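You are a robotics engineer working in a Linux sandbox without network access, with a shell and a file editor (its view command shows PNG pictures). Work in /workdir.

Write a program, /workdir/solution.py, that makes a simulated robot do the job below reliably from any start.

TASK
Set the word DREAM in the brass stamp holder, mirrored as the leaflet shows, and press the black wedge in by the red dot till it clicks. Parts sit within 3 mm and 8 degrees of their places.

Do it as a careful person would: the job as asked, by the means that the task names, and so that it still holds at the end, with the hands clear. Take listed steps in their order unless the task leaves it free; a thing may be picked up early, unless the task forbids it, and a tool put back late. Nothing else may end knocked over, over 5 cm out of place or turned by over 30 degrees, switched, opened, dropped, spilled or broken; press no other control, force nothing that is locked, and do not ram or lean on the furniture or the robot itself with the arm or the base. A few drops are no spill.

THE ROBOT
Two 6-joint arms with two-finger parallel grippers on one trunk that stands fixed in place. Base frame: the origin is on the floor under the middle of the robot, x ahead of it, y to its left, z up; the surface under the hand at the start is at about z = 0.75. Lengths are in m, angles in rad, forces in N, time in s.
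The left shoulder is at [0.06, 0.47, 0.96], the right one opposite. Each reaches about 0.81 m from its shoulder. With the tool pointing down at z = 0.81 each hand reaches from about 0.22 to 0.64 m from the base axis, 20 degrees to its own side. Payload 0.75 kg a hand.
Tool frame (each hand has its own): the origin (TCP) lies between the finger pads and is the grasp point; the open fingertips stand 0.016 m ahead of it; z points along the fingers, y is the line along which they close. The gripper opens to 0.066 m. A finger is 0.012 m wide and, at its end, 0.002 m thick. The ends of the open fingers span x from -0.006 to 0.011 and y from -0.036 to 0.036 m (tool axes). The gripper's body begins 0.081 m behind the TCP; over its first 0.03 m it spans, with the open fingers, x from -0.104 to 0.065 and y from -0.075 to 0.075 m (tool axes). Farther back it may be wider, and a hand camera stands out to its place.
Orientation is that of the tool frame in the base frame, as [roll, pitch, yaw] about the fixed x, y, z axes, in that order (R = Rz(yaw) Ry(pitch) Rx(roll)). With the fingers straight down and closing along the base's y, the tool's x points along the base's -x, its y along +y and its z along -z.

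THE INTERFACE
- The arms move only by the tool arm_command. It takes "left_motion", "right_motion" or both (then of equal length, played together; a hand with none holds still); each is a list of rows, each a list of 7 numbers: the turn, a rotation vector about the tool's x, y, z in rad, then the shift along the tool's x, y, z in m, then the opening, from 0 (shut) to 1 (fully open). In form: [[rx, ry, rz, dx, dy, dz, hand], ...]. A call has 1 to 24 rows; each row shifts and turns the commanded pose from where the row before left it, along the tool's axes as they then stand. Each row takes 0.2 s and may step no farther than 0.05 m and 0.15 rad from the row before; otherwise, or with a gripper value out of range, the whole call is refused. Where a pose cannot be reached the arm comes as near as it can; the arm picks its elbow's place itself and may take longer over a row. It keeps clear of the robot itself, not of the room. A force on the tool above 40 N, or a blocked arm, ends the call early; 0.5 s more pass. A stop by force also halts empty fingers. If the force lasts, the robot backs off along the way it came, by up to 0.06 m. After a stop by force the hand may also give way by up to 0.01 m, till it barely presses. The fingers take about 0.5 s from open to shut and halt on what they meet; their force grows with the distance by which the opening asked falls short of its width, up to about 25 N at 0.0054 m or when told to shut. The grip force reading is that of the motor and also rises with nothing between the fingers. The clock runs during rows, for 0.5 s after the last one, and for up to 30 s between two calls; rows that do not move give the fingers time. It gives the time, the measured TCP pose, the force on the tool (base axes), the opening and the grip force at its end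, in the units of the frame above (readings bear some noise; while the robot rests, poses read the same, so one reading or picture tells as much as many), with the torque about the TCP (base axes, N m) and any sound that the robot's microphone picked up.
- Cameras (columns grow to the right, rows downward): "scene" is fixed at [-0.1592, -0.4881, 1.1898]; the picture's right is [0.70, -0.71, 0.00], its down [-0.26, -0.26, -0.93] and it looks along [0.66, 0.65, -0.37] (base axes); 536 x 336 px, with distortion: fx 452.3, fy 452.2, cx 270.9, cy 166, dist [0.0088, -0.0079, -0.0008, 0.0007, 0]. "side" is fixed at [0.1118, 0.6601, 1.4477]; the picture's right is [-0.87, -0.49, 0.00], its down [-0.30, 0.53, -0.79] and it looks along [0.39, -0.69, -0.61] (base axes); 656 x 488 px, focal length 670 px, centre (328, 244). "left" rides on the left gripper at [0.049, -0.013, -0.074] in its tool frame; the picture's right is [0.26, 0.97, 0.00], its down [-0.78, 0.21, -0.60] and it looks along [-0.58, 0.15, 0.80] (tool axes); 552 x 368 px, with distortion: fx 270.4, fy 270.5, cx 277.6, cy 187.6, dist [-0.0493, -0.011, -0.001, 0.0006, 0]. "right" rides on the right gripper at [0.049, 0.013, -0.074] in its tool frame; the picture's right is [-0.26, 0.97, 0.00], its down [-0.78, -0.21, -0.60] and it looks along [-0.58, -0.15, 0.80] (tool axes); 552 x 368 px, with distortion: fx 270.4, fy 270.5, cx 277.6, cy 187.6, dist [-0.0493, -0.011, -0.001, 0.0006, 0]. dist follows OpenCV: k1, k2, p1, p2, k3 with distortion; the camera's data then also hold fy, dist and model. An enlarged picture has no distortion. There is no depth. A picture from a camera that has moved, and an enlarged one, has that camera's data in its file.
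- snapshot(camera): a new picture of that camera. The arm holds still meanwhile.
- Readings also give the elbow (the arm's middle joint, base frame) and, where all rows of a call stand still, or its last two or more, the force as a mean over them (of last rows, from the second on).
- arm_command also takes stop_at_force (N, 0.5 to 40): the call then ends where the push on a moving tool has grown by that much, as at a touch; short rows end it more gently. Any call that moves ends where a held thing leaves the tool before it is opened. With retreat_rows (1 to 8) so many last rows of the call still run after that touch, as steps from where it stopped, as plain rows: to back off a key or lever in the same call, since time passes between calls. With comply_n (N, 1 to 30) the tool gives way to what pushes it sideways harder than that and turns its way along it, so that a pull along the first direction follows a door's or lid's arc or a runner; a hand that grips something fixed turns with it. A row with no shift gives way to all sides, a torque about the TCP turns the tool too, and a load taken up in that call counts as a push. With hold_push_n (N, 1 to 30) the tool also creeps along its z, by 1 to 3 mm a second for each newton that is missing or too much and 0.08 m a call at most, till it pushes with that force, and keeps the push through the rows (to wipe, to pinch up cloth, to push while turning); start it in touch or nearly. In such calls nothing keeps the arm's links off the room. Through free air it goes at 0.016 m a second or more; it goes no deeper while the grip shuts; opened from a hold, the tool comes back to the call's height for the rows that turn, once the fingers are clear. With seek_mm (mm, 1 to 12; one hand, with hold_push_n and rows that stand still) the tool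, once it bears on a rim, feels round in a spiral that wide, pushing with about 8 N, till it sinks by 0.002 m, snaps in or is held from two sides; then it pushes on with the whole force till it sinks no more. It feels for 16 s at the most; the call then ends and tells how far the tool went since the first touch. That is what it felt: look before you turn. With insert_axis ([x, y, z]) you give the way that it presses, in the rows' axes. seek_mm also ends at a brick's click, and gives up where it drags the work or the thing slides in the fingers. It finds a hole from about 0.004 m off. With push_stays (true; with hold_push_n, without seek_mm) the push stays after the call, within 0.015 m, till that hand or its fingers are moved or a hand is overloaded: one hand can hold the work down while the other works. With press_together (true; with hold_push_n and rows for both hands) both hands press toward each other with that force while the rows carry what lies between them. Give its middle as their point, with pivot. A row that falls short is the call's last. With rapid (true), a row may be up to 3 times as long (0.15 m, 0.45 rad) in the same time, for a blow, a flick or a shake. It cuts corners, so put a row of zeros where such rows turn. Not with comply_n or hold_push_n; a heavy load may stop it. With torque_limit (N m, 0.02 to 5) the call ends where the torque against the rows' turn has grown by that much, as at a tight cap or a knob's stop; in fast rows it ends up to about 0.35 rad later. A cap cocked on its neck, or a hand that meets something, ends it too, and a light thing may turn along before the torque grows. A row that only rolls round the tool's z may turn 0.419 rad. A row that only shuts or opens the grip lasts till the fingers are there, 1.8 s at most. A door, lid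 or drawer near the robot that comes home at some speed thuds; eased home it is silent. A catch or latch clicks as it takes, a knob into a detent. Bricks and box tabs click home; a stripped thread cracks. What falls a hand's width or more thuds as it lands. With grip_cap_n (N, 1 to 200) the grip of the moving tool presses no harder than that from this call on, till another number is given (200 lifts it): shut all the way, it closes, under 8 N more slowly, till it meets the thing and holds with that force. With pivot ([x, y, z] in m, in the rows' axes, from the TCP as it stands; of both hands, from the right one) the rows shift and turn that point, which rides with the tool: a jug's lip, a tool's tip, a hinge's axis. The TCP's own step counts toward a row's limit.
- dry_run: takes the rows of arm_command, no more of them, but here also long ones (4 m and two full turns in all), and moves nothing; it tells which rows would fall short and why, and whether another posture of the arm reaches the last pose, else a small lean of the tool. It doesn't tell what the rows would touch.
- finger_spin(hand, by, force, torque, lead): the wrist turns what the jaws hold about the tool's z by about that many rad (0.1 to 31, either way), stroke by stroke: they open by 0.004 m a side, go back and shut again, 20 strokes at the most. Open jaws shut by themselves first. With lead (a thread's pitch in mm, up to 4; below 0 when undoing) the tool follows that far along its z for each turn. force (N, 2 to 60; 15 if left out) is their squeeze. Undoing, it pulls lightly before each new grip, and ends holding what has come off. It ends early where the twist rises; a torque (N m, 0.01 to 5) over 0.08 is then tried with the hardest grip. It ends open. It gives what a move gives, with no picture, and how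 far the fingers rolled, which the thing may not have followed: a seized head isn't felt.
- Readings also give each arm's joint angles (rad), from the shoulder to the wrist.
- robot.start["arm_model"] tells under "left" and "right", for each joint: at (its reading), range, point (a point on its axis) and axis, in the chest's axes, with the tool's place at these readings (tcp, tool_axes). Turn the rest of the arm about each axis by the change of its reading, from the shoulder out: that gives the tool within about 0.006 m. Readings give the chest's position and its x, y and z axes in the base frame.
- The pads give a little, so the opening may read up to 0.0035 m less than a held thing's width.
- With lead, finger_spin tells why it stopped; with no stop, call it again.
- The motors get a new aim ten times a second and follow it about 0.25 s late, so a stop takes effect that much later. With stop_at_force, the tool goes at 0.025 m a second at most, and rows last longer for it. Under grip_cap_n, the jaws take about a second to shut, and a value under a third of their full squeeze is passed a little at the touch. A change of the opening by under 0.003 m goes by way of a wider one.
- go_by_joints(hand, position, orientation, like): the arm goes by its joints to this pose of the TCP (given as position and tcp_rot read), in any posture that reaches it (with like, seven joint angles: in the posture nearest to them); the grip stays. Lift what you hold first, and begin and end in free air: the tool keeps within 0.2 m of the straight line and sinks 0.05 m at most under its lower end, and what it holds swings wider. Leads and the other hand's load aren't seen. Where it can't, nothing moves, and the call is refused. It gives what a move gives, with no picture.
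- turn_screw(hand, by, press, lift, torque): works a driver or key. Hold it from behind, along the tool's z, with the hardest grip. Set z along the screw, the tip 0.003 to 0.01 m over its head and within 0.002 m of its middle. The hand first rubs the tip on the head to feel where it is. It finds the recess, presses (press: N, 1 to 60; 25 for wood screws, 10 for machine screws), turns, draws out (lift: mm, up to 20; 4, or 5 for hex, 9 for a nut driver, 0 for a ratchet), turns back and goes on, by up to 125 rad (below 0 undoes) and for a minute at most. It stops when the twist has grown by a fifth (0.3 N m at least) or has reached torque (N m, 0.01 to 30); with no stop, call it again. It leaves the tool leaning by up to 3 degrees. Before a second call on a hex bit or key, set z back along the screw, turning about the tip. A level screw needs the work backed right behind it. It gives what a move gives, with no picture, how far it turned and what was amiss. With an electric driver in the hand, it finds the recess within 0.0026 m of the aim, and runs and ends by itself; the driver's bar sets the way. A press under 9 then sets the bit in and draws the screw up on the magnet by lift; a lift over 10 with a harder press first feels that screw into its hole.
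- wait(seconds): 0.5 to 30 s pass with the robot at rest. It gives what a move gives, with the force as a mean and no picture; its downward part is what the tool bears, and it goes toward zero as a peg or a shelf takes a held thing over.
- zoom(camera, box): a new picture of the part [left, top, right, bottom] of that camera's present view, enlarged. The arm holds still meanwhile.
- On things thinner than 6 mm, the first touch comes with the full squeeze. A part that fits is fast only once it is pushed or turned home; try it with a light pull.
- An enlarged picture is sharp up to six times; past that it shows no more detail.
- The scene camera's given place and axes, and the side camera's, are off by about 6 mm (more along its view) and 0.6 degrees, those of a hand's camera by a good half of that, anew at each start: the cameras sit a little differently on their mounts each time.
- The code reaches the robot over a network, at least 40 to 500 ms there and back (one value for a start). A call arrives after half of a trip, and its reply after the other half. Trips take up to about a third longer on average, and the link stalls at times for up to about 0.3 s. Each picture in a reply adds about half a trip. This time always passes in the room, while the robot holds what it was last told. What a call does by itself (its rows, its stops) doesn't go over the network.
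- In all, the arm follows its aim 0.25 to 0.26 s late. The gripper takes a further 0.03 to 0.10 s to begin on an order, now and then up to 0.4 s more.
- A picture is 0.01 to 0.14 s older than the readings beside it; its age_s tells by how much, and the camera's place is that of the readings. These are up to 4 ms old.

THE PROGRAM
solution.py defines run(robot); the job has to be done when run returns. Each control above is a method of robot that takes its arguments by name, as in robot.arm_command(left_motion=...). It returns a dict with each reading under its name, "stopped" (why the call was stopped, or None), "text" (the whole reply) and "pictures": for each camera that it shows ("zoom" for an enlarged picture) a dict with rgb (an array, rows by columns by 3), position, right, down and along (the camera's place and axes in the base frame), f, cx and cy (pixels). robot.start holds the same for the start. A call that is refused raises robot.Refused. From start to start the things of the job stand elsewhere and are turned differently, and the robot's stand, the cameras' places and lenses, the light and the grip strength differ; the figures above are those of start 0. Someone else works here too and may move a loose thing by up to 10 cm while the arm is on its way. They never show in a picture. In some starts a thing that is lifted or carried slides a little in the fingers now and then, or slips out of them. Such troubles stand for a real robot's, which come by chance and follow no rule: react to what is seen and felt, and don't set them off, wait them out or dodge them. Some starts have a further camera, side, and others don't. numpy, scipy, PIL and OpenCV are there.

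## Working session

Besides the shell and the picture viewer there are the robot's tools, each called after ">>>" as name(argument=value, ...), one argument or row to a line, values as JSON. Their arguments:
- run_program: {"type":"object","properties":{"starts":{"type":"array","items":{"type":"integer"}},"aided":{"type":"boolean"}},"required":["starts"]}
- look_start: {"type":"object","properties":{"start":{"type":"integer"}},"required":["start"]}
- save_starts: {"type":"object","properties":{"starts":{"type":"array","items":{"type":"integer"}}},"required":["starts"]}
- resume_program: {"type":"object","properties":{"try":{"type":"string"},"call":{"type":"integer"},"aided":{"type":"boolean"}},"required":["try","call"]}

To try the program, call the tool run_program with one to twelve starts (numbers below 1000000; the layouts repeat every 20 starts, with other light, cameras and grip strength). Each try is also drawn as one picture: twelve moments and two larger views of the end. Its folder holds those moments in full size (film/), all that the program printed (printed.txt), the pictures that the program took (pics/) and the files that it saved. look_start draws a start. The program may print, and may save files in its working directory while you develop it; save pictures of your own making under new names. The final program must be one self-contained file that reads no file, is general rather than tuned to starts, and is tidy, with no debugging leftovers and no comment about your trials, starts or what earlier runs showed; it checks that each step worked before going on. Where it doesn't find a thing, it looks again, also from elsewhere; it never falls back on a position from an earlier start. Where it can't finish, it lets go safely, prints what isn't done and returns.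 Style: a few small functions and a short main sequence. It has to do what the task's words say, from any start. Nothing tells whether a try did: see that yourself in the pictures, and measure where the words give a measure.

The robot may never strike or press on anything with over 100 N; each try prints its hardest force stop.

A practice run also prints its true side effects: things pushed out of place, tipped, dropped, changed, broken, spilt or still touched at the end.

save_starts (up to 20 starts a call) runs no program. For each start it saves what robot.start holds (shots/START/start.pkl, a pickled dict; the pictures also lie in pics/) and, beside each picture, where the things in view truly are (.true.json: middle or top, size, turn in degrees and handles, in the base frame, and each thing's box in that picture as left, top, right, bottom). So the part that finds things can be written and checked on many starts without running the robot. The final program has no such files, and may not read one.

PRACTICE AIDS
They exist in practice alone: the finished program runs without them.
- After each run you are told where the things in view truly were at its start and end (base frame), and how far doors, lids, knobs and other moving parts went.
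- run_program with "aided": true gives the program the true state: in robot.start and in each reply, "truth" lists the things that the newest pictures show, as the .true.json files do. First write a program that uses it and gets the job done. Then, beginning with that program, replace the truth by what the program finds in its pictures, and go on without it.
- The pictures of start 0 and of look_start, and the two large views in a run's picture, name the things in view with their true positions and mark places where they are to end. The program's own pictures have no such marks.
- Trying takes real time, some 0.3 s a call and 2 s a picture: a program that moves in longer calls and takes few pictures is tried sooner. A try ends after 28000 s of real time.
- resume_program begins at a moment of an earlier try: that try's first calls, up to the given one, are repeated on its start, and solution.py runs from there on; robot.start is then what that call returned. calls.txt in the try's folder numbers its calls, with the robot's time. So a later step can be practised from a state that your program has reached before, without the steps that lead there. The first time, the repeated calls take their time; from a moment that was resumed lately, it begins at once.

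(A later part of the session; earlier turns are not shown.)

```bash
cd /workdir && cat src/d_scene.py src/e_survey.py
```

```text
# ---------------------------------------------------------------- what is where

LOOSE, TIGHT = np.repeat([6 * MM, 2.5 * DEG], 3), np.repeat([3 * MM, 1 * DEG], 3)
FAIR_FIT = .45


def stance(T):
    """The axis of a thing, as (index, sign), that points most nearly up."""
    axis = np.argmax(abs(T[2, :3]))
    return axis, np.sign(T[2, axis])


def in_plane(T, normal):
    """The spread of the pose of a thing that is free to slide and turn in a plane."""
    across = np.arange(3) == np.argmax(abs(normal @ T[:3, :3]))
    return np.r_[np.where(across, .7, 3) * MM, np.where(across, 3, .6) * DEG]


class Bench:
    """The arms, the poses of the things, and a Kalman filter for the arms' offsets and the holder."""

    def __init__(self, robot):
        self.arms = self.right, self.left = Arm(robot, "right"), Arm(robot, "left")
        self.poses, self.done, self.leaflet_score = {}, [], 0
        self.state = np.zeros(15)    # offsets of the right and the left arm; the holder's x, y and yaw
        self.doubt = np.diag(np.r_[np.tile([1, 1.5, 2, 3, 3, 3], 2) * DEG, .1, .1, .3] ** 2)

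    def floor(self, foot):
        """The height of the table, the board, the holder's rim or the slot's bottom near a part's foot."""
        x, y, z = apply(inv(self.poses["holder"]), foot)
        if abs(x) < .056 and abs(y) < .019:
            return RIM - SLOT_DEPTH * (z < -SLOT_DEPTH / 2)
        return BOARD if abs(x) < .23 and abs(y) < .1 else TABLE

    def resting(self, name, T):
        """The nearest pose in which a part rests flat."""
        axis, sign = stance(T)
        level, half = rot(np.cross(sign * T[:3, axis], Z)) @ T[:3, :3], SIZES[name][axis] / 2
        return pose(level, (*T[:2, 3], self.floor(T[:3, 3] - half * Z) + half))

    def solids(self, *but):
        things = [apply(T, OUTLINES[name]) for name, T in self.poses.items() if name not in but]
        return np.concatenate([[ROBOT_STAND], *things])

    def obstacles(self, *but):
        """All that a hand can bump into. The board and the table may be nearly touched."""
        floors = [box(4000, 4000, 0, TABLE / MM - 3)]
        if "holder" in self.poses:
            floors.append(apply(self.poses["holder"], box(460, 200, -50, -27)))
        return np.concatenate([floors, self.solids(*but)])

    def hiders(self, arm, name, point):
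        """The fingers, what they hold, and the other things that stand near a point."""
        near = [solid for solid in self.solids(name) if norm(solid.mean(0) - point) < .09]
        return [*arm.fingers(), *apply(arm.tool(), arm.load_solids()), *near]

    def look(self, arm, name, reach, spread, *guesses):
        """Fits a thing in a new picture of the place where it is thought to be."""
        guesses = guesses or [self.poses[name]]
        middle = guesses[0][:3, 3]
        view = arm.zoom(middle, reach + (.05 if name == "holder" else .025))
        return fit_shape(view, SHAPES[name], guesses, self.hiders(arm, name, middle), reach, spread)

    def learn(self, arm, name, T):
        """Corrects the arm's offsets by how far a thing seen at T is from resting flat, and notes its pose."""
        seen, own = inv(arm.tool()) @ T, slice(0, 6) if arm is self.right else slice(6, 12)
        holder = lambda x: pose(rot(x[14] * Z), (x[12], x[13], RIM))

        def miss(x):
            T = arm.forward(arm.q + x[own]) @ seen
            return twist(holder(x) if name == "holder" else self.resting(name, T), T)

        far = norm(seen[:3, 3])
        noise = np.diag(np.repeat([1.5 * MM + .012 * far, .7 * DEG + (name != "holder") * 6 * DEG * far], 3) ** 2)
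        self.doubt[own, own] += np.eye(6) * (.1 * DEG) ** 2
        x = self.state
        for _ in range(3):
            J = np.array([miss(x + 1e-5 * unit) - miss(x) for unit in np.eye(15)]).T / 1e-5
            surprise, weight = miss(x) + J @ (self.state - x), inv(J @ self.doubt @ J.T + noise)
            gain = self.doubt @ J.T @ weight
            x = self.state - gain @ surprise
        if surprise @ weight @ surprise < 25:
            shift = holder(x) @ inv(holder(self.state))
            self.poses = {**{thing: shift @ T for thing, T in self.poses.items()}, "holder": holder(x)}
            self.state, self.doubt = x, self.doubt - gain @ J @ self.doubt
            self.right.offsets, self.left.offsets = x[:6], x[6:12]
        if name != "holder":
            self.poses[name] = self.resting(name, arm.tool() @ seen)
        return arm.tool() @ seen

    def travel(self, arm, goal):
        """Takes the hand to these joint angles, arching over whatever is in the way."""
        start, obstacles = arm.q + arm.offsets, self.obstacles()
        body = np.concatenate([hand_solids(arm.width if arm.load else arm.gap), arm.load_solids()])
        room = lambda q: clearance(apply(arm.forward(q), body), obstacles).min()
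        along = np.linspace(0, 1, int(np.max(abs(goal - start) * (30, 30, 20, 8, 8, 7.5))) + 4)[1:, None]
        needed = np.minimum(30 * MM, np.minimum(room(start) + .1 * along, room(goal) + .1 * (1 - along)) - 3 * MM)
        for arch in 0, .06, .12, .2, .3, .45, .6:
            path = start + along * (goal - start) + np.sin(np.pi * along) ** .5 * (0, -arch, arch / 2, 0, 0, 0)
            if all(room(q) > least for q, least in zip(path, needed)):
                return arm.follow(path)
        raise Failed(f"no free way for the {arm.side} arm")

    def park(self, *arms):
        for arm in arms:
            if norm(arm.tool()[:3, 3] - arm.parking[:3, 3]) > .06:
                self.travel(arm, arm.inverse(arm.parking))

    def take_turn(self, arm):
        self.park(self.left if arm is self.right else self.right)


# ---------------------------------------------------------------- finding things

HALF_TURNS = [pose(rot(np.pi * axis)) for axis in (0 * X, Z, X, Y)]
STANCES = [rot(np.pi / 2 * axis) for axis in (0 * X, X, Y, -X, -Y, 2 * X)]
TABLE_GRID = np.stack(np.meshgrid(np.arange(.19, .8, .0015), np.arange(-.5, .48, .0015), TABLE + .018), -1)[:, :, 0]
LOOKOUT_SPINS = 0, -.9, .9, -1.9, 1.9

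# Colours in the light and in the shade, as the logarithms of red and of blue over green.
PAINTS = {"D": [(.4, .14), (.48, -.15)], "R": [(.1, -.6), (.22, -1)], "E": [(-.42, -.35), (-.08, -.47)],
          "A": [(-.35, .29), (-.07, .01)], "M": [(.14, .36), (.29, .05)], "P": [(.38, -.36), (.45, -.52)],
          "F": [(-.7, -.03), (-.5, -.07)], "K": [(.68, -.04), (.84, -.06)], "wedge": [(-.03, .02), (.17, -.2)],
          "face": [(0, -.04), (.15, -.2)]}


def tints(colours):
    return np.log((colours[..., ::2] + 8) / (colours[..., 1:2] + 8))


def find_border(arm, view, pairs, xs, ys, yaws):
    """The pose on the table at which the first point of each pair looks bluest beside the second."""
    blueness = np.where(view.covered(arm.fingers()), np.float32("nan"), np.diff(tints(view.image))[..., 0])
    places, found = np.array(list(product(xs, ys, [TABLE]))), []
    for yaw in yaws:
        uv = view.pixels(MM * np.reshape(pairs, (-1, 3)) @ rot(yaw * Z).T + places[:, None]).astype(np.float32)
        seen = cv2.remap(blueness, uv[..., 0], uv[..., 1], cv2.INTER_NEAREST, borderValue=np.nan)
        scores = np.nansum(np.clip(seen[:, ::2] - seen[:, 1::2], -.3, .3), 1)
        found.append((scores.max(), pose(rot(yaw * Z), places[scores.argmax()])))
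    return max(found, key=lambda f: f[0])


def find_holder(bench, arm, view):
    """Finds the grey board, then the holder at its middle, then the end with the red dot."""
    pairs = [[(x, s * 80, 8), (x, s * 120, 0)] for x in range(-200, 201, 40) for s in (-1, 1)]
    pairs += [[(s * 210, y, 8), (s * 250, y, 0)] for y in range(-75, 76, 30) for s in (-1, 1)]
    pairs += [[(1.7 * x, s * 55, 8), (x, s * 10, 25)] for x in range(-48, 49, 12) for s in (-1, 1)]
    yaws = np.arange(-180, 0, 5) * DEG
    _, T = find_border(arm, view, pairs, np.arange(.3, .75, .01), np.arange(-.35, .35, .01), yaws)
    T = raised(T, RIM - TABLE)
    guesses = [moved(T, np.r_[0, 0, dz, 0, 0, turn * DEG]) for dz in (-.02, 0, .02) for turn in (-7, 0, 7)]
    view = arm.zoom(T[:3, 3], .08)
    fit = fit_shape(view, SHAPES["holder"], guesses, arm.fingers(), .03, 2 * LOOSE)
    for T in fit.T @ np.array(HALF_TURNS[:2]):
        if fit.quality > FAIR_FIT and tints(view.colours(view.pixels(apply(T, RED_DOT))[None, None]))[0, 0, 0] > .55:
            if "holder" not in bench.poses:
                bench.state[12:] = *T[:2, 3], np.arctan2(T[1, 0], T[0, 0])
            bench.learn(arm, "holder", T)
            return True
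    return False


def find_leaflet(bench, arm, view):
    """Finds the leaflet by its lower border, and keeps the pose from the clearest view."""
    pairs = [[(x, -92, 7), (x, -104, 0)] for x in range(-200, 201, 20)]
    pairs += [[(s * 203, -96 + .53 * z, z), (s * 218, -96 + .53 * z, z)] for z in range(10, 90, 10) for s in (-1, 1)]
    yaws = np.arange(-114, -65, 2) * DEG
    score, T = find_border(arm, view, pairs, np.arange(.62, .95, .005), np.arange(-.35, .35, .008), yaws)
    if score > bench.leaflet_score:
        bench.leaflet_score, bench.poses["leaflet"] = score, T


def grounded(bench, view, name, T):
    """Slides a part along the line of sight to where it rests."""
    sight = T[:3, 3] - view.T[:3, 3]
    return bench.resting(name, pose(p=sight * (bench.resting(name, T)[2, 3] - T[2, 3]) / sight[2]) @ T)


def paint_error(view, name, T, hiders):
    """How far the colours of a part's body and face are from those that it should have."""
    across = np.linspace(-.024, .024, 56) * view.f / norm(T[:3, 3] - view.T[:3, 3])
    uv = view.pixels(T[:3, 3]) + np.array(list(product(across, across)))
    solid = np.where(view.inside(uv), cast(view, uv, np.array([*apply(T, SHAPES[name].solids), *hiders]))[1], -1)
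    colours, own = view.colours(uv[None])[0], np.isin(solid, (0, 1))
    patches = zip((name, "wedge" if name == "wedge" else "face"), (colours[solid == 0], colours[solid == 1]))
    if name == "wedge" and colours[own].sum() > .75 * np.percentile(colours.sum(1), 80) * own.sum():
        return 1
    return sum(norm(np.linspace(*PAINTS[paint], 9) - np.median(tints(patch), 0), axis=1).min() ** 2
               for paint, patch in patches if len(patch) > 3)


def identify(bench, arm, point):
    """The name and the fit of the part near a point, told by its edges, letter and colour, or None."""
    view, hiders = arm.zoom(point, .04), np.array(bench.hiders(arm, None, point))
    beside = clearance(box(1, 1, -30, 0)[None] + point, hiders) > 0
    edge_maps(view)[:, view.covered(hiders[beside])[::2, ::2]] = 0

    def placed(name, shape, stances):
        turns = [rot(yaw * Z) @ STANCES[k] for yaw in np.arange(12) * np.pi / 12 for k in stances]
        guesses = [grounded(bench, view, name, pose(R, point)) for R in turns]
        return grounded(bench, view, name, fit_shape(view, shape, guesses, hiders, .02, LOOSE).T)

    refined = lambda name, T: refine(view, SHAPES[name], T, hiders, LOOSE)
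    wedges = [refined("wedge", placed("wedge", PLAIN_WEDGE, stances)) for stances in ([0], [2, 4], [5])]
    block = placed("D", PLAIN_BLOCK, [0, 1, 2])
    letters = sorted(PARTS[:-1], key=lambda name: paint_error(view, name, block, hiders))[:4]
    fits = [(name, refined(name, block @ turn)) for name, turn in product(letters, HALF_TURNS)]
    fits.append(("wedge", max(wedges, key=lambda fit: fit.score(.58))))
    scores = [fit.score() - 400 * paint_error(view, name, fit.T, hiders) for name, fit in fits]
    name, fit = fits[np.argmax(scores)]
    whole = view.inside(view.pixels(apply(fit.T, OUTLINES[name]))).all()
    note("identify", name, max(scores), "q%.2f" % fit.quality, whole, fit.T[:3, 3] / MM)
    return (name, fit) if whole and max(scores) > 25 and fit.quality > .55 else (None, None)


def notice(bench, arm, point):
    """Notes the part near a point. What is upside down or was seen elsewhere has to fit well."""
    name, fit = identify(bench, arm, point)
    if name and name not in bench.done:
        likely = name not in bench.poses and fit.T[2, 2] > -.5
        room = clearance(apply(fit.T, OUTLINES[name]), bench.solids(name, "holder")).min()
        if room > -4 * MM and (likely or fit.quality > .7):
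            bench.learn(arm, name, fit.T)


def notice_parts(bench, arm, view):
    """Looks closer wherever the picture shows something small that is none of the known things."""
    above = np.log(view.colours(view.pixels(TABLE_GRID)) + 10)
    strength = cv2.blur(sum(cv2.cornerMinEigenVal(channel, 11) for channel in cv2.split(above)), (9, 9))
    peaks = (strength == cv2.dilate(strength, np.ones((15, 15)))) & (strength > .01)
    ring = np.array([rot(k * np.pi / 4 * Z) @ X for k in range(8)])
    for point in TABLE_GRID[peaks][np.argsort(-strength[peaks])]:
        wide, close = view.pixels(point + .016 * ring), view.pixels(point + .007 * ring)
        covered = (cast(view, wide, arm.fingers())[1] >= 0).any() or (cast(view, close, bench.solids())[1] >= 0).any()
        if view.inside(wide).all() and not covered:
            notice(bench, arm, point)


def look_out(bench, arm, spin, height=1.05):
    """A wide view of the table from above, with the camera turned round the hand."""
    bench.take_turn(arm)
    arm.gap, q = FULL_GAP, arm.inverse(pose(leaning(0, 0), (.39, np.sign(arm.shoulder[1]) * .15, height)))
    bench.travel(arm, np.r_[q[:5], spin])
    return arm.wide_view()


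def views_of_holder(bench, arm):
    """Takes the hand to three sides of the holder, and yields at each."""
    for turn, lean in (180, -25), (40, 35), (-40, 35):
        middle = bench.poses["holder"][:3, 3]
        R = leaning(np.arctan2(*(middle - arm.shoulder)[1::-1]) + turn * DEG, lean * DEG)
        views = [pose(R, middle - R @ (-.08 * far, 0, far)) for far in (.13, .17, .21, .25)]
        for T in [T for T in views if arm.strain(T) < np.inf][:1]:
            yield bench.travel(arm, arm.inverse(T))


def calibrate(bench, arm):
    """Finds the holder and the leaflet, and learns the arm's offsets from several views of the holder."""
    for spin in LOOKOUT_SPINS:
        view = look_out(bench, arm, spin)
        if arm.find_fingers():
            view.T = arm.camera()
            if find_holder(bench, arm, view):
                break
    else:
        raise Failed("the holder is not in sight")
    view.T, bench.leaflet_score = arm.camera(), 0
    find_leaflet(bench, arm, view)
    for _ in views_of_holder(bench, arm):
        fit = bench.look(arm, "holder", .025, 1.5 * LOOSE)
        if fit.quality > FAIR_FIT:
            bench.learn(arm, "holder", fit.T)
    bench.leaflet_score = 0


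def survey(bench, wanted, height=1.05):
    """Looks over the table with one arm after the other, until the wanted parts are known."""
    for arm, spin in product(bench.arms, LOOKOUT_SPINS):
        if not bench.poses.keys() >= set(wanted):
            view = look_out(bench, arm, spin, height)
            if abs(spin) < 1:
                find_leaflet(bench, arm, view)
            notice_parts(bench, arm, view)


def search(bench, name):
    """Looks for a missing part: over the table, on the holder, and at everything anew from elsewhere."""
    survey(bench, [name])
    if name not in bench.poses:
        for _ in views_of_holder(bench, bench.left):
            for x, z in product(np.linspace(-.04, .04, 4), (0, .014)):
                if name not in bench.poses:
                    notice(bench, bench.left, apply(bench.poses["holder"], np.array([x, 0, z])))
    for height in .98, 1.1:
        if name not in bench.poses:
            earlier = {other: bench.poses.pop(other) for other in PARTS if other in bench.poses.keys() - bench.done}
            survey(bench, PARTS, height)
            bench.poses = earlier | bench.poses
    if name not in bench.poses:
        raise Failed(f"{name} is nowhere in sight")
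```

```bash
cd /workdir && cat src/b_vision.py src/f_plan.py; cat dev/hooks.py dev/main.py dev/mk.sh dev/sum.sh
```

```text
# ---------------------------------------------------------------- edge fitting

class View:
    """An enlarged picture, which has no distortion, and the pose of its camera."""

    def __init__(self, picture, T):
        self.T, self.f = T, picture["f"]
        self.centre = np.array([picture["cx"], picture["cy"]]) - .5
        self.rgb = picture["rgb"]
        self.image = cv2.GaussianBlur(self.rgb.astype(np.float32), (0, 0), .8)
        self.edge_maps = None

    def pixels(self, points):
        local = apply(inv(self.T), points)
        return self.f * local[..., :2] / np.maximum(local[..., 2:], 1e-3) + self.centre

    def rays(self, uv):
        return np.concatenate([(uv - self.centre) / self.f, np.ones_like(uv[..., :1])], -1) @ self.T[:3, :3].T

    def inside(self, uv, margin=3):
        return ((uv > margin) & (uv < np.array(self.rgb.shape[1::-1]) - 1 - margin)).all(-1)

    def covered(self, solids):
        """Which pixels show one of the solids or lie close to one."""
        mask = np.zeros(self.rgb.shape[:2], np.uint8)
        for solid in solids:
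            cv2.fillConvexPoly(mask, cv2.convexHull(self.pixels(solid).clip(-9999, 9999).astype(np.int32)), 1)
        return cv2.dilate(mask, None, iterations=6) > 0

    def colours(self, uv):
        uv = uv.astype(np.float32)
        return cv2.remap(self.image, uv[..., 0], uv[..., 1], cv2.INTER_LINEAR, borderMode=cv2.BORDER_REPLICATE)

    def normals(self, points, directions):
        uv = self.pixels(points)
        along = self.pixels(points + 1e-4 * directions) - uv
        return uv, along[:, ::-1] * (-1, 1) / norm(along, axis=1)[:, None]


def cast(view, uv, solids):
    """For each pixel the depth, the solid (-1 for none) and the face that it shows."""
    normals, distances = planes(solids)
    slope = normals @ view.rays(uv).T
    depth = (distances - normals @ view.T[:3, 3])[..., None] / np.where(slope == 0, 1e-30, slope)
    entry = np.where(slope < 0, depth, -np.inf)
    near, far = entry.max(1), np.where(slope >= 0, depth, np.inf).min(1)
    near = np.where((0 < near) & (near < far), near, np.inf)
    first, each = near.argmin(0), np.arange(len(uv))
    return near[first, each], np.where(near[first, each] < np.inf, first, -1), entry[first, :, each].argmax(1)


def visible_edges(view, shape, T, hiders, spacing):
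    """Points on the edges in sight, their directions, and the side on which each is black (or 0)."""
    ends = apply(T, shape.solids)[:, EDGES].reshape(-1, 2, 3)
    counts = np.minimum(norm(np.diff(view.pixels(ends), axis=1)[:, 0], axis=1) // spacing, 60).astype(int)
    start, end = np.repeat(ends, counts, 0).transpose(1, 0, 2)
    directions = (end - start) / norm(end - start, axis=1)[:, None]
    points = start + (end - start) * np.concatenate([np.arange(1, n + 1) / (n + 1) for n in counts])[:, None]
    uv, across = view.normals(points, directions)
    solids = np.concatenate([apply(T, shape.solids), np.reshape(hiders, (-1, 8, 3))])
    tones = np.r_[shape.tones, np.full(len(solids) - len(shape.tones) + 1, np.nan)]
    unhidden = cast(view, uv, solids)[0] > (points - view.T[:3, 3]) @ view.T[:3, 2] - .3 * MM
    (_, a, face_a), (_, b, face_b) = (cast(view, uv + side * across, solids) for side in (-.7, .7))
    shows = (tones[a] != tones[b]) | ((face_a != face_b) & (tones[a] > 0))
    black = np.where(tones[a] == 0, 1, np.where(tones[b] == 0, -1, 0))
    keep = unhidden & shows & view.inside(uv)
    return points[keep], directions[keep], black[keep]


def edge_maps(view):
    """Edge strength at half size for 16 directions: of edges that get brighter that way, and of any."""
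    if view.edge_maps is None:
        root = cv2.GaussianBlur(np.sqrt(cv2.pyrDown(view.image) + 10), (0, 0), .5)
        gx, gy = cv2.Sobel(root, -1, 1, 0) / 8, cv2.Sobel(root, -1, 0, 1) / 8
        maps = []
        for angle in np.arange(16) * np.pi / 8:
            c, s = float(np.cos(angle)), float(np.sin(angle))
            across, along = c * gx + s * gy, c * gy - s * gx
            power = np.maximum((across ** 2 - along ** 2).sum(-1), 0)
            maps.append(power / (power + .15) * (across.sum(-1) >= 0))
        maps += [maps[k] + maps[(k + 8) % 16] for k in range(16)]
        view.edge_maps = np.array([cv2.GaussianBlur(m, (0, 0), 1) for m in maps])
    return view.edge_maps


def slide(view, shape, T, hiders, reach):
    """Shifts the pose across the picture, by up to reach, to where it lies on most edges."""
    points, directions, black = visible_edges(view, shape, T, hiders, 5)
    uv, across = view.normals(points, directions)
    bins = np.round(np.arctan2(across[:, 1], across[:, 0]) * 8 / np.pi).astype(int)
    bins = (bins + 8 * (black < 0)) % 16 + 16 * (black == 0)
    pixel = 2 * (T[:3, 3] - view.T[:3, 3]) @ view.T[:3, 2] / view.f
    r = int(reach / pixel) + 1
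    maps = np.pad(edge_maps(view), ((0, 0), (r, r), (r, r)))
    shifts = np.linspace(-1, 1, 2 * r + 1, dtype=np.float32) ** 2
    score = -.04 * len(uv) * (shifts + shifts[:, None])
    for (x, y), k in zip(np.round(uv / 2).astype(int), bins):
        score += maps[k, y:y + 2 * r + 1, x:x + 2 * r + 1]
    y, x = np.unravel_index(score.argmax(), score.shape)
    return score.max() - .2 * len(uv), pose(p=view.T[:3, :3] @ (x - r, y - r, 0) * pixel) @ T


def edge_peaks(view, uv, across, black, radius):
    """The five strongest edges within radius across each point: their offsets and weights."""
    offsets = np.arange(-radius - 1, radius + 1.1, .5)
    line = uv[:, None] + offsets[:, None] * across[:, None]
    profile = sum(view.colours(line + k * across[:, None, ::-1] * (1, -1)) for k in (-1.5, 0, 1.5)) / 3
    step = (profile[:, 4:] - profile[:, :-4]) / np.sqrt(profile[:, 2:-2].mean(-1, keepdims=True) + 10)
    strength = np.where(black[:, None] * step.sum(-1) < 0, 0, norm(step, axis=-1))
    a, b, c = strength[:, :-2], strength[:, 1:-1], strength[:, 2:]
    height = np.where((b >= a) & (b > c), b, 0)
    place = offsets[3:-3] + .25 * np.clip((a - c) / np.minimum(a - 2 * b + c, -1e-6), -1, 1)
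    best = np.argsort(-height, 1)[:, :5]
    height = np.take_along_axis(height, best, 1)
    weight = height ** 2 / (height ** 2 + 1.5) * np.sqrt(height / (height[:, :1] + 1e-9))
    return np.take_along_axis(place, best, 1), weight


class Fit(namedtuple("Fit", "T count quality")):
    """A pose, the number of edge points in sight, and how well they lie on edges, from 0 to 1."""

    def score(self, par=.35):
        return self.count * (self.quality - par)


def refine(view, shape, T, hiders, spread):
    """Pulls the pose onto the picture's edges, from many nearby starts at first.

    spread tells, as a twist, how far off the given pose is thought to be.
    """
    expected, stiffness, random = T, 1 / np.square(spread), np.random.default_rng(0)
    for radius, starts in (14, 80), (7, 20), (4, 1), (3, 1):
        points, directions, black = visible_edges(view, shape, T, hiders, 4 if starts == 1 else 7)
        if len(points) < 20:
            return Fit(T, 0, 0)
        uv, across = view.normals(points, directions)
        places, weights = edge_peaks(view, uv, across, black, radius)
        nudged = [apply(moved(T, 1e-6 * unit) @ inv(T), points) for unit in np.eye(6)]
        J = np.sum((view.pixels(np.array(nudged)) - uv) * across, -1).T / 1e-6
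        scatter = inv(J.T @ J / len(J) / (radius / 6) ** 2 + np.diag(stiffness))
        steps, off = random.multivariate_normal(np.zeros(6), scatter, starts), twist(expected, T)
        steps[0] = 0
        for width in np.geomspace(max(radius / 6, 1.2), 1, 8):
            miss = places - (steps @ J.T)[..., None]
            near = weights * np.exp(-.5 * (miss / width) ** 2)
            gain = .2 / width ** 2 / (near.sum(-1) + .3)
            H = (J.T * (gain * near.sum(-1))[:, None]) @ J + np.diag(stiffness)
            pull = (gain * (near * miss).sum(-1)) @ J - stiffness * (steps + off)
            steps = steps + 1.3 * np.linalg.solve(H, pull[..., None])[..., 0]
        best = np.argmax(near.max(-1).sum(1) - (steps + off) ** 2 @ stiffness)
        T, matched = moved(T, steps[best]), near[best].max(-1)
    return Fit(T, len(matched), matched.mean())


def fit_shape(view, shape, guesses, hiders, reach, spread):
    """The best fit that starts from one of the guessed poses."""
    slid = sorted((slide(view, shape, T, hiders, reach) for T in guesses), key=lambda s: -s[0])
    return max((refine(view, shape, T, hiders, spread) for _, T in slid[:6]), key=Fit.score)



# ---------------------------------------------------------------- planning grips
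# A grip is the tool's pose in a part's frame. A part goes into the holder with the fingers across
# the slot. Where it can't be taken that way, it is first set down in a better pose.

Move = namedtuple("Move", "cost arm start grip goal")
FINGER_ROOM = 12 * MM
SEATING_WAYS = list(product((0, 180), range(15, 51, 5)))


def grips(name):
    """The grips with which a part can be seated, followed by those that serve to turn it."""
    ways = [(heading, lean, (0, 0, 6.5) if name == "wedge" else (2.5 * np.cos(heading * DEG), 0, 8))
            for heading, lean in SEATING_WAYS]
    ways += [(heading, lean, (0, 0, 6 if name == "wedge" or abs(lean) <= 50 else 0))
             for heading in range(0, 360, 90) for lean in (-35, 35, *range(-180, 180, 10))]
    return [pose(leaning(heading * DEG, lean * DEG), MM * np.array(tip)) @ pose(p=-TIP) for heading, lean, tip in ways]


def grip_width(name, grip):
    return SIZES[name] @ abs(grip[:3, 1])


def hovering(T):
    return raised(T @ pose(p=-.03 * Z), .035)


def seat(name, holder, along=0., height=-SLOT_DEPTH):
    """A part's pose with its foot at some height over the rim, and some way along from its place."""
    return holder @ pose(p=(STEPS[name] + along, 0, height + SIZES[name][2] / 2))


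def grip_costs(arms, name, T, choices, obstacles):
    """What each arm and grip that can take a part at pose T costs in strain, lean and lack of room."""
    costs = {}
    for k, grip in enumerate(choices):
        tool = T @ grip
        if tool[2, 2] > -.6 or abs(tool[2, 1]) > .3:
            continue
        strains = {arm: arm.strain(tool) + arm.strain(hovering(tool)) for arm in arms}
        if min(strains.values()) < np.inf:
            hand = hand_solids(grip_width(name, grip) + FINGER_ROOM)
            room = clearance(np.concatenate([apply(tool, hand), apply(hovering(tool), hand)]), obstacles)
            cost = np.sum((1 - room / (16 * MM)).clip(0) ** 3) * 2 + .4 * (1 - tool[2, 2] ** 2)
            if room.min() > 0:
                costs.update({(arm, k): cost + .15 * strain for arm, strain in strains.items() if strain < np.inf})
    return costs


def free_spots(bench, name):
    """The roomiest spot in each of four strips of the table in front of the board."""
    others = bench.solids(name)
    room = lambda spot: min(clearance(box(1, 1, 0, 30)[None] + spot, others).min(), .09) - .05 * abs(spot[0] - .33)
    xs = np.arange(.27, bench.poses["holder"][0, 3] - .135, .015)
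    strips = [map(np.array, product(xs, np.arange(y, y + .09, .015), [TABLE])) for y in (-.24, -.14, -.04, .06)]
    return [spot for spot in (max(strip, key=room) for strip in strips) if room(spot) > .035]


def resting_poses(bench, name, stances):
    turns = [rot(yaw * Z) @ R for yaw in np.arange(0, 360, 20) * DEG for R in stances]
    return [bench.resting(name, pose(R, spot)) for spot in free_spots(bench, name) for R in turns]


def plan(bench, name, aside=False):
    """The first move on the cheapest way into the holder. Its goal is None if it seats the part."""
    T, choices, obstacles = bench.poses[name], grips(name), bench.obstacles(name)
    starts = [(start, grip_costs(bench.arms, name, start, choices, obstacles))
              for start in ([T, T @ HALF_TURNS[1]] if name == "wedge" else [T])]
    seating = grip_costs(bench.arms, name, seat(name, bench.poses["holder"], height=0),
                         choices[:len(SEATING_WAYS)], bench.obstacles(name, *bench.done))
    onward = {key: (cost, None) for key, cost in seating.items()}

    def best_move():
        moves = [Move(cost + onward[arm, k][0], arm, start, choices[k], onward[arm, k][1])
                 for start, costs in starts for (arm, k), cost in costs.items() if (arm, k) in onward]
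        moves = [move for move in moves if move.goal is not None or not aside]
        return min(moves, key=lambda move: move.cost, default=Move(np.inf, *[None] * 4))

    if best_move().cost > 1.5:
        stops = [(stop, grip_costs(bench.arms, name, stop, choices, obstacles))
                 for stop in resting_poses(bench, name, STANCES[:1] if T[2, 2] > .9 else STANCES[:5])]
        for stop, costs in 3 * stops:
            rest = 1 + min((costs[key] + onward[key][0] for key in costs.keys() & onward.keys()), default=np.inf)
            for key, cost in costs.items():
                if cost + rest < onward.get(key, [np.inf])[0]:
                    onward[key] = cost + rest, stop
    if best_move().cost == np.inf:
        del bench.poses[name]
        raise Failed(f"no way to take {name}")
    return best_move()


def will_be_crowded(bench, name):
    """Whether the letters that go in before a part would make it harder to take."""
    earlier = [apply(seat(other, bench.poses["holder"]), OUTLINES[other]) for other in STEPS if STEPS[other] > STEPS[name]]
    now, later = (min(grip_costs(bench.arms, name, bench.poses[name], grips(name), obstacles).values(), default=9)
                  for obstacles in (bench.obstacles(name), np.concatenate([bench.obstacles(name), *earlier])))
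    return later > now + .4


def place_for_load(bench, arm):
    """A free spot where an arm can set down what it holds, upright if possible."""
    name, held = arm.load
    stops, obstacles = resting_poses(bench, name, STANCES), bench.obstacles()
    costs = [min(grip_costs([arm], name, stop, [inv(held)], obstacles).values(), default=np.inf) - stop[2, 2] for stop in stops]
    if min(costs, default=np.inf) == np.inf:
        raise Failed(f"no free spot for {name}")
    return stops[np.argmin(costs)]

# ======== practice hooks
import pickle, os, time, traceback
np.set_printoptions(suppress=True, linewidth=200)
class Log:
    def __init__(s, robot):
        s.r = robot; s.start = robot.start; s.log = []; s.n = 0; s.truth = {}; s.note(robot.start)
    def note(s, r):
        for t in r.get('truth') or []: s.truth[t['name'].split()[0]] = t
    def __getattr__(s, n):
        if n == 'Refused': return s.r.Refused
        def f(**k):
            r = getattr(s.r, n)(**k); s.n += 1; s.note(r)
            s.log.append((n, k, {a: b for a, b in r.items() if a not in ('pictures', 'text', 'truth')}))
            extra = [l for l in r['text'].split('\n') if 'sound' in l or 'click' in l or 'heard' in l or 'thud' in l]
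            if extra: print('SOUND', extra)
            return r
        return f
COL = dict(D='pink', R='yellow', E='green', A='blue', M='purple', P='orange', F='teal', K='red', wedge='locking', holder='brass')
def true_pose(R, name):
    t = R.truth[COL[name]]; c = np.array(t['centre']) + (.012 * Z if name == 'holder' else 0)
    return pose(rot(t['yaw'] * DEG * Z), c)
def fmt(x): return ' '.join('%5.1f' % v for v in np.r_[x[:3] / MM, x[3:] / DEG])
def overlay(view, shape, T, hiders, im=None):
    im = view.rgb.copy() if im is None else im
    P, D, b = visible_edges(view, shape, T, hiders, 5)
    for p, s in zip(view.pixels(P), b): cv2.circle(im, tuple(np.round(p * 16).astype(int)), 11, (0, 255, 0) if s else (0, 120, 255), -1, cv2.LINE_AA, 4)
    return im
FITS = []; LOG = None
_fit_shape = fit_shape
def fit_shape(view, shape, guesses, hiders, reach, spread):
    t = time.process_time(); fit = _fit_shape(view, shape, guesses, hiders, reach, spread)
    name = next((n for n, s in SHAPES.items() if s is shape), 'other')
    if not hasattr(view, 'n'): view.n = LOG.n; view.im = view.rgb.copy(); view.k = 0; view.png = cv2.imencode('.png', view.rgb)[1]
    overlay(view, shape, fit.T, hiders, view.im); view.k += 1
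    cv2.putText(view.im, f'{view.n} {name} q{fit.quality:.2f} s{fit.score():.0f}', (3, 15 * view.k), 0, .5, (255, 255, 0))
    os.makedirs('dbg', exist_ok=True); cv2.imwrite(f'dbg/{view.n:03d}.jpg', view.im[..., ::-1])
    note('fit',name,'q%.2f s%.0f'%(fit.quality,fit.score())) if name!='other' and len(guesses)<40 else 0
    FITS.append(dict(n=view.n, name=name, pic=dict(png=view.png, f=view.f, cx=view.centre[0] + .5, cy=view.centre[1] + .5), cam=view.T, guesses=guesses, hiders=hiders, reach=reach, spread=spread, fit=(fit.score(),fit.quality,fit.T), t=time.process_time() - t))
    return fit
MOVES = []
_follow = Arm.follow
def follow(s, path):
    q0, sag = s.q, s.sag; _follow(s, path)
    MOVES.append(dict(n=LOG.n, side=s.side, q0=q0, want=np.array(path[-1]) - s.offsets, aim=s.aim, q=s.q, way=s.way, sag=sag, free=1))
Arm.follow = follow
_print=print; TRACE=[]
def note(*a):
    def f(x):
        if isinstance(x,Move):
            t=x.start@x.grip; return f'{x.arm.side} c{x.cost:.1f} at {x.start[:2,3].round(3)} h{np.arctan2(t[1,0],t[0,0])/DEG:.0f} l{np.arcsin(t[2,0])/DEG:.0f} -> '+('seat' if x.goal is None else str(x.goal[:2,3].round(2)))
        return str(np.round(x,1)) if isinstance(x,(np.ndarray,float)) else str(x)
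    TRACE.append(f'{LOG.n} '+' '.join(map(f,a)))
def print(*a): note('PRINT',*a); _print(LOG.n,*a)
_learn=Bench.learn
def learn(s,arm,name,T):
    r=_learn(s,arm,name,T); note('learn',arm.side[0],name,r[:3,3]/MM,'%d%+d'%stance(r),round(np.arctan2(r[1,0],r[0,0])/DEG)); return r
Bench.learn=learn
def wrap(main):
    def run(robot):
        global LOG
        LOG = Log(robot)
        try: main(LOG)
        except Exception: traceback.print_exc(limit=-4)
        finally:
            open('trace.txt','w').write('\n'.join(TRACE)+'\n'); pickle.dump(dict(log=LOG.log, fits=FITS, moves=MOVES), open('log.pkl', 'wb')); print('calls', LOG.n, 'cpu %.0f' % time.process_time())
    return run
_fl=find_leaflet
def find_leaflet(bench,arm,view):
    _fl(bench,arm,view); T=bench.poses.get('leaflet')
    if T is not None: note('learn leaflet',T[:2,3]/MM,round(np.arctan2(T[1,0],T[0,0])/DEG),float(bench.leaflet_score))
run=wrap(run)
#!/bin/sh
cd /workdir; cat src/*.py "$@" > solution.py; python3 -m py_compile solution.py && wc -l solution.py
#!/bin/sh
# one line per run: moves, entries, sits
for r in /workdir/runs/$1*; do echo "== $(basename $r)"; python3 - $r <<'P'
import sys,re
o=[]
for l in open(sys.argv[1]+'/trace.txt'):
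    w=l.replace('[','').replace(']','').split()
    if w[1]=='move': o.append(f"|{w[0]} {w[2][0]}{w[3][0]}{w[9][1:]}"+('' if w[11]=='seat' else '>'))
    elif w[1]=='above': o.append('^')
    elif w[1]=='down': o.append(f'({float(w[3]):.0f},{float(w[5]):.0f})')
    elif w[1]=='sits': o.append(f's{w[3]}')
    elif w[1]=='push': o.append('p'+w[2])
    elif w[1]=='PRINT' and w[2]=='Trying': o.append('!')
    elif w[1]=='PRINT' and w[2]=='SOUND': o.append(w[-1].strip("'"))
print(' '.join(o))
P
done
```

```bash
cd /workdir && cat dev/t39.py dev/aims.py; python3 dev/t39.py 017; ls runs/017_start21; grep -n "wedge" runs/017_start21/trace.txt | head -60; tail -20 runs/017_start21/printed.txt
```

```text
import sys,pickle,glob,numpy as np
np.set_printoptions(suppress=True,linewidth=200,precision=1)
for run in sorted(glob.glob('runs/'+sys.argv[1]+'*')):
    L=pickle.load(open(run+'/log.pkl','rb'))['log']
    for i,(c,k,r) in enumerate(L):
        if r.get('heard')=='snap':
            side=[x for x in k if 'motion' in x][0][:-7]; p=np.array(r[side+'_position']); s=''
            for c2,k2,r2 in L[i:i+3]:
                if side+'_position' in r2: s+=f" | {(np.array(r2[side+'_position'])-p)*1e3} g{r2[side+'_finger_gap']*1e3:.0f} F{np.array(r2[side+'_contact_force']).round()} {r2.get('heard') or ''}"
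            print(run[-2:],side[0],i+1,s.replace('| [0. 0. 0.]',''))
import sys,pickle,numpy as np,glob
exec(''.join(open(f).read() for f in sorted(glob.glob('/workdir/src/[abc]_*.py'))))
np.set_printoptions(suppress=True,linewidth=200,precision=1)
def arm_of(side):
    a=Arm.__new__(Arm); a.side=side; a.shoulder=np.array([.06,.47 if side=='left' else -.47,.96]); return a
def aims(run,side='right'):
    d=pickle.load(open(run+'/log.pkl','rb')); A=arm_of(side); out=[]; C=None
    for n,(c,k,r) in enumerate(d['log'],1):
        rows=None
        if c=='go_by_joints' and k['hand']==side: C=pose(Rotation.from_euler('xyz',k['orientation']).as_matrix(),k['position']); rows=[]
        elif c=='arm_command' and side+'_motion' in k:
            rows=[]
            for row in k[side+'_motion']: C=moved(C,np.r_[row[3:6],row[:3]]); rows.append(A.inverse(C))
        if rows is not None:
            T=pose(Rotation.from_euler('xyz',r[side+'_tcp_rot']).as_matrix(),r[side+'_position'])
            out.append(dict(n=n,aim=A.inverse(C),q=A.inverse(T),rows=np.array(rows),T=T,F=np.array(r[side+'_contact_force']),stopped=r['stopped'],gap=r[side+'_finger_gap'],ja=r[side+'_joint angles']))
    return out
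if __name__=='__main__':
    o=aims(sys.argv[1]); a,b=int(sys.argv[2]),int(sys.argv[3])
    for p,x in zip(o,o[1:]):
        if a<=x['n']<=b: print(x['n'],'%2d'%len(x['rows']),'daim',' '.join('%4.0f'%v for v in (x['aim']-p['aim'])*1e3),'| dq',' '.join('%4.0f'%v for v in (x['q']-p['q'])*1e3),'| e',' '.join('%4.0f'%v for v in (x['aim']-x['q'])*1e3))
20 r 243   g27 F[-3. -6.  3.] snap | [-5.6  3.9 -2.5] g39 F[-3. -5.  1.]  | [ -2.6 -13.7  57.9] g39 F[ 5.  5. -2.] pop
20 l 287   g27 F[ 1. -6.  2.] snap | [ 0.5  0.4 -0.8] g39 F[ 1. -2.  0.]  | [ 2.4 11.9 64.8] g39 F[ 6. -4.  0.] 
21 r 398   g27 F[-2. -6.  6.] snap | [-6.2 10.  -1.4] g39 F[ 2. -0.  2.]  | [-8.  -3.  57.5] g39 F[ 1.  1. -1.] pop
22 l 422   g27 F[-2. -4.  7.] snap | [ 0.1  0.2 -0.2] g39 F[ 1. -1. -0.]  | [-0.5 19.5 57.6] g39 F[ 4. -3. -2.] 
24 l 329   g27 F[ 0. -6.  3.] snap | [10.9 19.1 -7.9] g39 F[ 1. -2.  2.]  | [11.5 30.3 58.4] g39 F[ 5. -3. -1.] 
27 r 318   g27 F[ 1. -2.  4.] snap | [0.  0.1 0. ] g27 F[-2. -3.  4.]  | [0.1 0.1 0. ] g27 F[ 0. -4.  3.] 
28 l 356   g27 F[ 6. -9.  1.] snap | [-0.1  0.   0. ] g39 F[-2.  3.  1.]  | [ 1.3  6.6 66.5] g39 F[ 3. -3. -2.] 
29 l 326   g27 F[ 0. -7.  6.] snap | [ 0.3  5.7 -3.8] g39 F[-3. -1.  6.]  | [ 3.5 16.2 61.6] g39 F[ 4. -3. -1.] 
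calls.txt
dbg
film
film.png
log.pkl
pics
printed.txt
solution.py
trace.txt
38:47 identify wedge 78.7 q0.84 False [ 326.9 -202.7  770.3]
39:50 identify wedge 92.0 q0.71 True [ 325.9 -201.6  772. ]
40:50 learn r wedge [ 327.1 -201.3  770.7] 2+1 32
54:83 fit wedge q0.74 s105
55:83 learn r wedge [ 331.2 -203.3  762.8] 2+1 32
122:224 fit wedge q0.74 s57
123:224 learn r wedge [ 328.6 -203.1  765.5] 2+1 32
200:358 move wedge right c0.1 at [ 0.328 -0.204] h-148 l15 -> seat
201:361 identify wedge 145.8 q0.82 True [ 329.4 -202.2  764.2]
202:361 learn r wedge [ 328.8 -202.9  764. ] 2+1 32
204:365 fit wedge q0.61 s87
205:371 fit wedge q0.62 s95
206:376 held wedge [-0.8 -0.9 -3.4 -5.1  7.7  4.6]
207:380 fit wedge q0.74 s95
208:380 load wedge [-0.2  0.6  1.7  0.1 -1.5 -0.1] q0.74
211:384 fit wedge q0.82 s128
212:384 load wedge [ 1.7 -0.1 -1.   0.  -6.5 -0.1] q0.82
214:390 above wedge [-0.1  1.5  7.9]
215:392 in wedge [ 0.9  0.6 -6. ]
216:397 slid wedge [-1.   1.4 -5.7]
218:398 down wedge [ -2.1   1.2 -11. ]
220:400 PRINT Trying again: the wedge came loose again
221:402 move wedge right c0.7 at [ 0.504 -0.066] h90 l15 -> seat
223:405 PRINT Trying again: wedge is no longer where it was
232:436 identify wedge -0.0 q0.00 True [503.3 -71.  775.5]
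233:437 identify wedge -0.1 q0.00 True [516.5 -80.9 775.5]
235:439 identify wedge -2.5 q0.32 True [ 503.4 -119.9  795.9]
264:504 PRINT Trying again: wedge is nowhere in sight
283:565 identify wedge 24.6 q0.47 True [497.4 -61.2 787.9]
284:566 identify wedge -0.0 q0.00 True [502.  -67.8 775.5]
285:567 identify wedge -0.1 q0.00 True [513.7 -79.  775.5]
288:570 identify wedge -0.0 q0.00 True [ 498.2 -144.1  775.5]
315:633 PRINT Trying again: wedge is nowhere in sight
324:666 identify wedge -0.0 q0.00 True [501.  -69.4 775.5]
355:733 PRINT Trying again: wedge is nowhere in sight
379:801 identify wedge -0.0 q0.00 True [501.3 -66.5 775.5]
380:802 identify wedge -0.3 q0.00 True [512.6 -77.4 775.5]
385:808 identify wedge 98.6 q0.68 True [496.  -60.8 786.8]
386:808 learn l wedge [496.  -60.7 785.9] 2+1 92
387:811 move wedge right c1.7 at [ 0.496 -0.061] h92 l15 -> seat
389:817 PRINT Trying again: wedge is no longer where it was
390:817 PRINT Not done: wedge (wedge would not go into its place)
194 Trying again: stopped in row 1 (right hand): the held thing left the tool; the commanded pose is now the measured one
267 Trying again: stopped in row 2 (right hand): the held thing left the tool; the commanded pose is now the measured one
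398 SOUND ['heard: snap']
400 SOUND ['heard: pop']
400 Trying again: the wedge came loose again
405 Trying again: wedge is no longer where it was
504 Trying again: wedge is nowhere in sight
536 Trying again: the holder is not in sight
633 Trying again: wedge is nowhere in sight
733 Trying again: wedge is nowhere in sight
771 Trying again: the holder is not in sight
817 Trying again: wedge is no longer where it was
817 Not done: wedge (wedge would not go into its place)
821 calls 821 cpu 293
```

```bash
cd /workdir && python3 dev/aims.py runs/017_start21 378 402; python3 dev/aims.py runs/017_start20 228 246; ls runs/017_start21/film | head -20; cat runs/017_start21/calls.txt | sed -n '390,402p' | cut -c1-200
```

```text
378  7 daim   -9 -107  -76   -1  184    9 | dq   -5 -110  -70   -2  178   12 | e   -4  -28  -15    2    4   -1
379 20 daim  -69  459 -828  151  -32 2028 | dq  -70  440 -825  153  -28 2019 | e   -3   -9  -18   -0   -1    7
382  3 daim   -7  -50  112   30 -101  -52 | dq   -5  -16   89   23  -96  -39 | e   -5  -44    5    6   -5   -7
383  6 daim   -1   54    4   -6  -14   -7 | dq   -2   18   15   -1  -24  -14 | e   -3   -8   -6    2    4    0
386  4 daim  -24    6   10   54   -4  -37 | dq  -23    8   13   49   -3  -36 | e   -4  -10   -8    7    3   -2
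387  3 daim  -13   -1    8   37  -10  -34 | dq  -11    1    6   34   -9  -28 | e   -7  -12   -6   10    2   -8
388  3 daim   -9   -2    8   20   -5  -21 | dq  -10    0    8   22   -3  -22 | e   -5  -14   -5    8   -1   -7
389  3 daim   -4  -40    7   15   -3  -12 | dq   -5  -11    4   17    0  -13 | e   -5  -44   -2    6   -4   -6
390  2 daim   -2   -3    7    5   -3   -4 | dq   -1   -2   -3    1    3   -3 | e   -6  -45    8   10  -10   -7
391  6 daim   -1   49   10    6  -19   -7 | dq   -1   16   22    9  -31   -9 | e   -5  -11   -4    7    3   -5
392  2 daim   -1  -35    7    5   -9   -7 | dq   -3   -3    4   10   -5  -13 | e   -3  -43   -2    2   -1    0
393  3 daim   13   -2    6    8  -14   -1 | dq    0   -5    8    1   -8    4 | e   10  -40   -4    9   -7   -4
394  3 daim    3   -1    5    8  -13   -6 | dq    0   -3    7    3  -12   -2 | e   13  -39   -5   14   -8   -8
395  3 daim    3   -2    5    6   -7   -5 | dq   -1   -0    2    3   -2   -6 | e   17  -40   -2   17  -14   -7
396  3 daim    3   -2    5    4   -7   -1 | dq    1   -5   12    3  -14   -1 | e   20  -37  -10   18   -7   -7
397  2 daim    3   -2    4    3   -5   -3 | dq   -0   -1    2    2   -2   -2 | e   23  -38   -8   18  -10   -8
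398  4 daim    4   41    5    3  -15   -6 | dq    1    6    9    7  -18  -11 | e   26   -3  -11   14   -6   -3
399  4 daim    0    0    0    0    0    0 | dq   19    2    4    9  -16   -2 | e    7   -5  -15    5    9   -1
400  8 daim  -30 -144    6  -25  109   36 | dq  -18 -104   -7  -24  124   31 | e   -4  -45   -2    4   -6    4
401  0 daim    5   18   -4    1    1   -4 | dq    0   -2    3    1   -6    0 | e    1  -24   -9    3    1   -1
228  3 daim    8   45  -48  -32   17   14 | dq    8   47  -46  -30    7   15 | e    6   -8  -30   -5    8   11
229  6 daim   -1   19   13    0  -23  -25 | dq    1   13    6    2  -23  -29 | e    4   -3  -24   -6    8   15
232  7 daim  -21    9    5  -15   34   15 | dq  -14   14    1  -17   34   20 | e   -3   -8  -20   -4    8   11
233  2 daim   -4    3    4   32  -12  -41 | dq   -1    2   -0   22  -10  -31 | e   -5   -8  -17    7    6    1
234  2 daim   -3   -1    3    8   13   -5 | dq   -6   -0    8   13   16  -10 | e   -2   -9  -21    3    3    6
235  3 daim    0  -37    2    8  -17   -6 | dq    0  -12    5    9  -16   -9 | e   -3  -34  -24    1    3   10
236  3 daim    0   36    3   -6    7    9 | dq   -0    9    3   -7    6   13 | e   -2   -7  -23    2    3    6
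237  3 daim    1    7    4   17  -24  -28 | dq   -0    2    4   20  -31  -31 | e   -1   -3  -24   -2   11    9
238  4 daim    1    7    4  -10   14   11 | dq   -2   10   -1   -7   17    8 | e    1   -6  -19   -4    7   13
239  3 daim   14    3    2   21  -27  -18 | dq    4    2    3    6  -20   -5 | e   11   -5  -21   11   -0   -0
240  2 daim    2    0    2    6   -7   -4 | dq   -1   -0    5   13  -11  -11 | e   15   -4  -24    4    4    7
241  2 daim    3   -1    1   -8    7   10 | dq    0    0   -1   -5    2    3 | e   17   -6  -22    0   10   13
242  3 daim    2  -37    1   -1    3    3 | dq    3   -9    3   -3    4   10 | e   16  -34  -24    3    9    6
243  4 daim    1   42    2    6  -18  -17 | dq   -1    9    6    3  -13  -17 | e   19   -1  -28    5    3    5
244  4 daim   -0    0   -0   -0    0    0 | dq    9    6   -3    4    4   -1 | e   10   -6  -26    1   -0    6
245  8 daim  -40 -180   98  -16   67   17 | dq  -26 -149   89  -14   56   18 | e   -4  -37  -16   -1   10    5
246  0 daim    5   15   -6   -1   -5    4 | dq   -0   -0    1    1    2   -3 | e    1  -21  -23   -3    4   11
00_0s.png
01_54s.png
02_96s.png
03_164s.png
04_259s.png
05_407s.png
06_564s.png
07_776s.png
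08_966s.png
09_1193s.png
10_1399s.png
11_1690s.png
390 643.7 s arm_command
391 645.5 s arm_command
392 646.5 s arm_command
393 647.7 s arm_command
394 648.9 s arm_command
395 650.1 s arm_command
396 651.3 s arm_command
397 652.2 s arm_command
398 653.6 s arm_command
399 655.2 s arm_command
400 657.4 s arm_command
401 658.2 s go_by_joints
402 659.0 s go_by_joints
```

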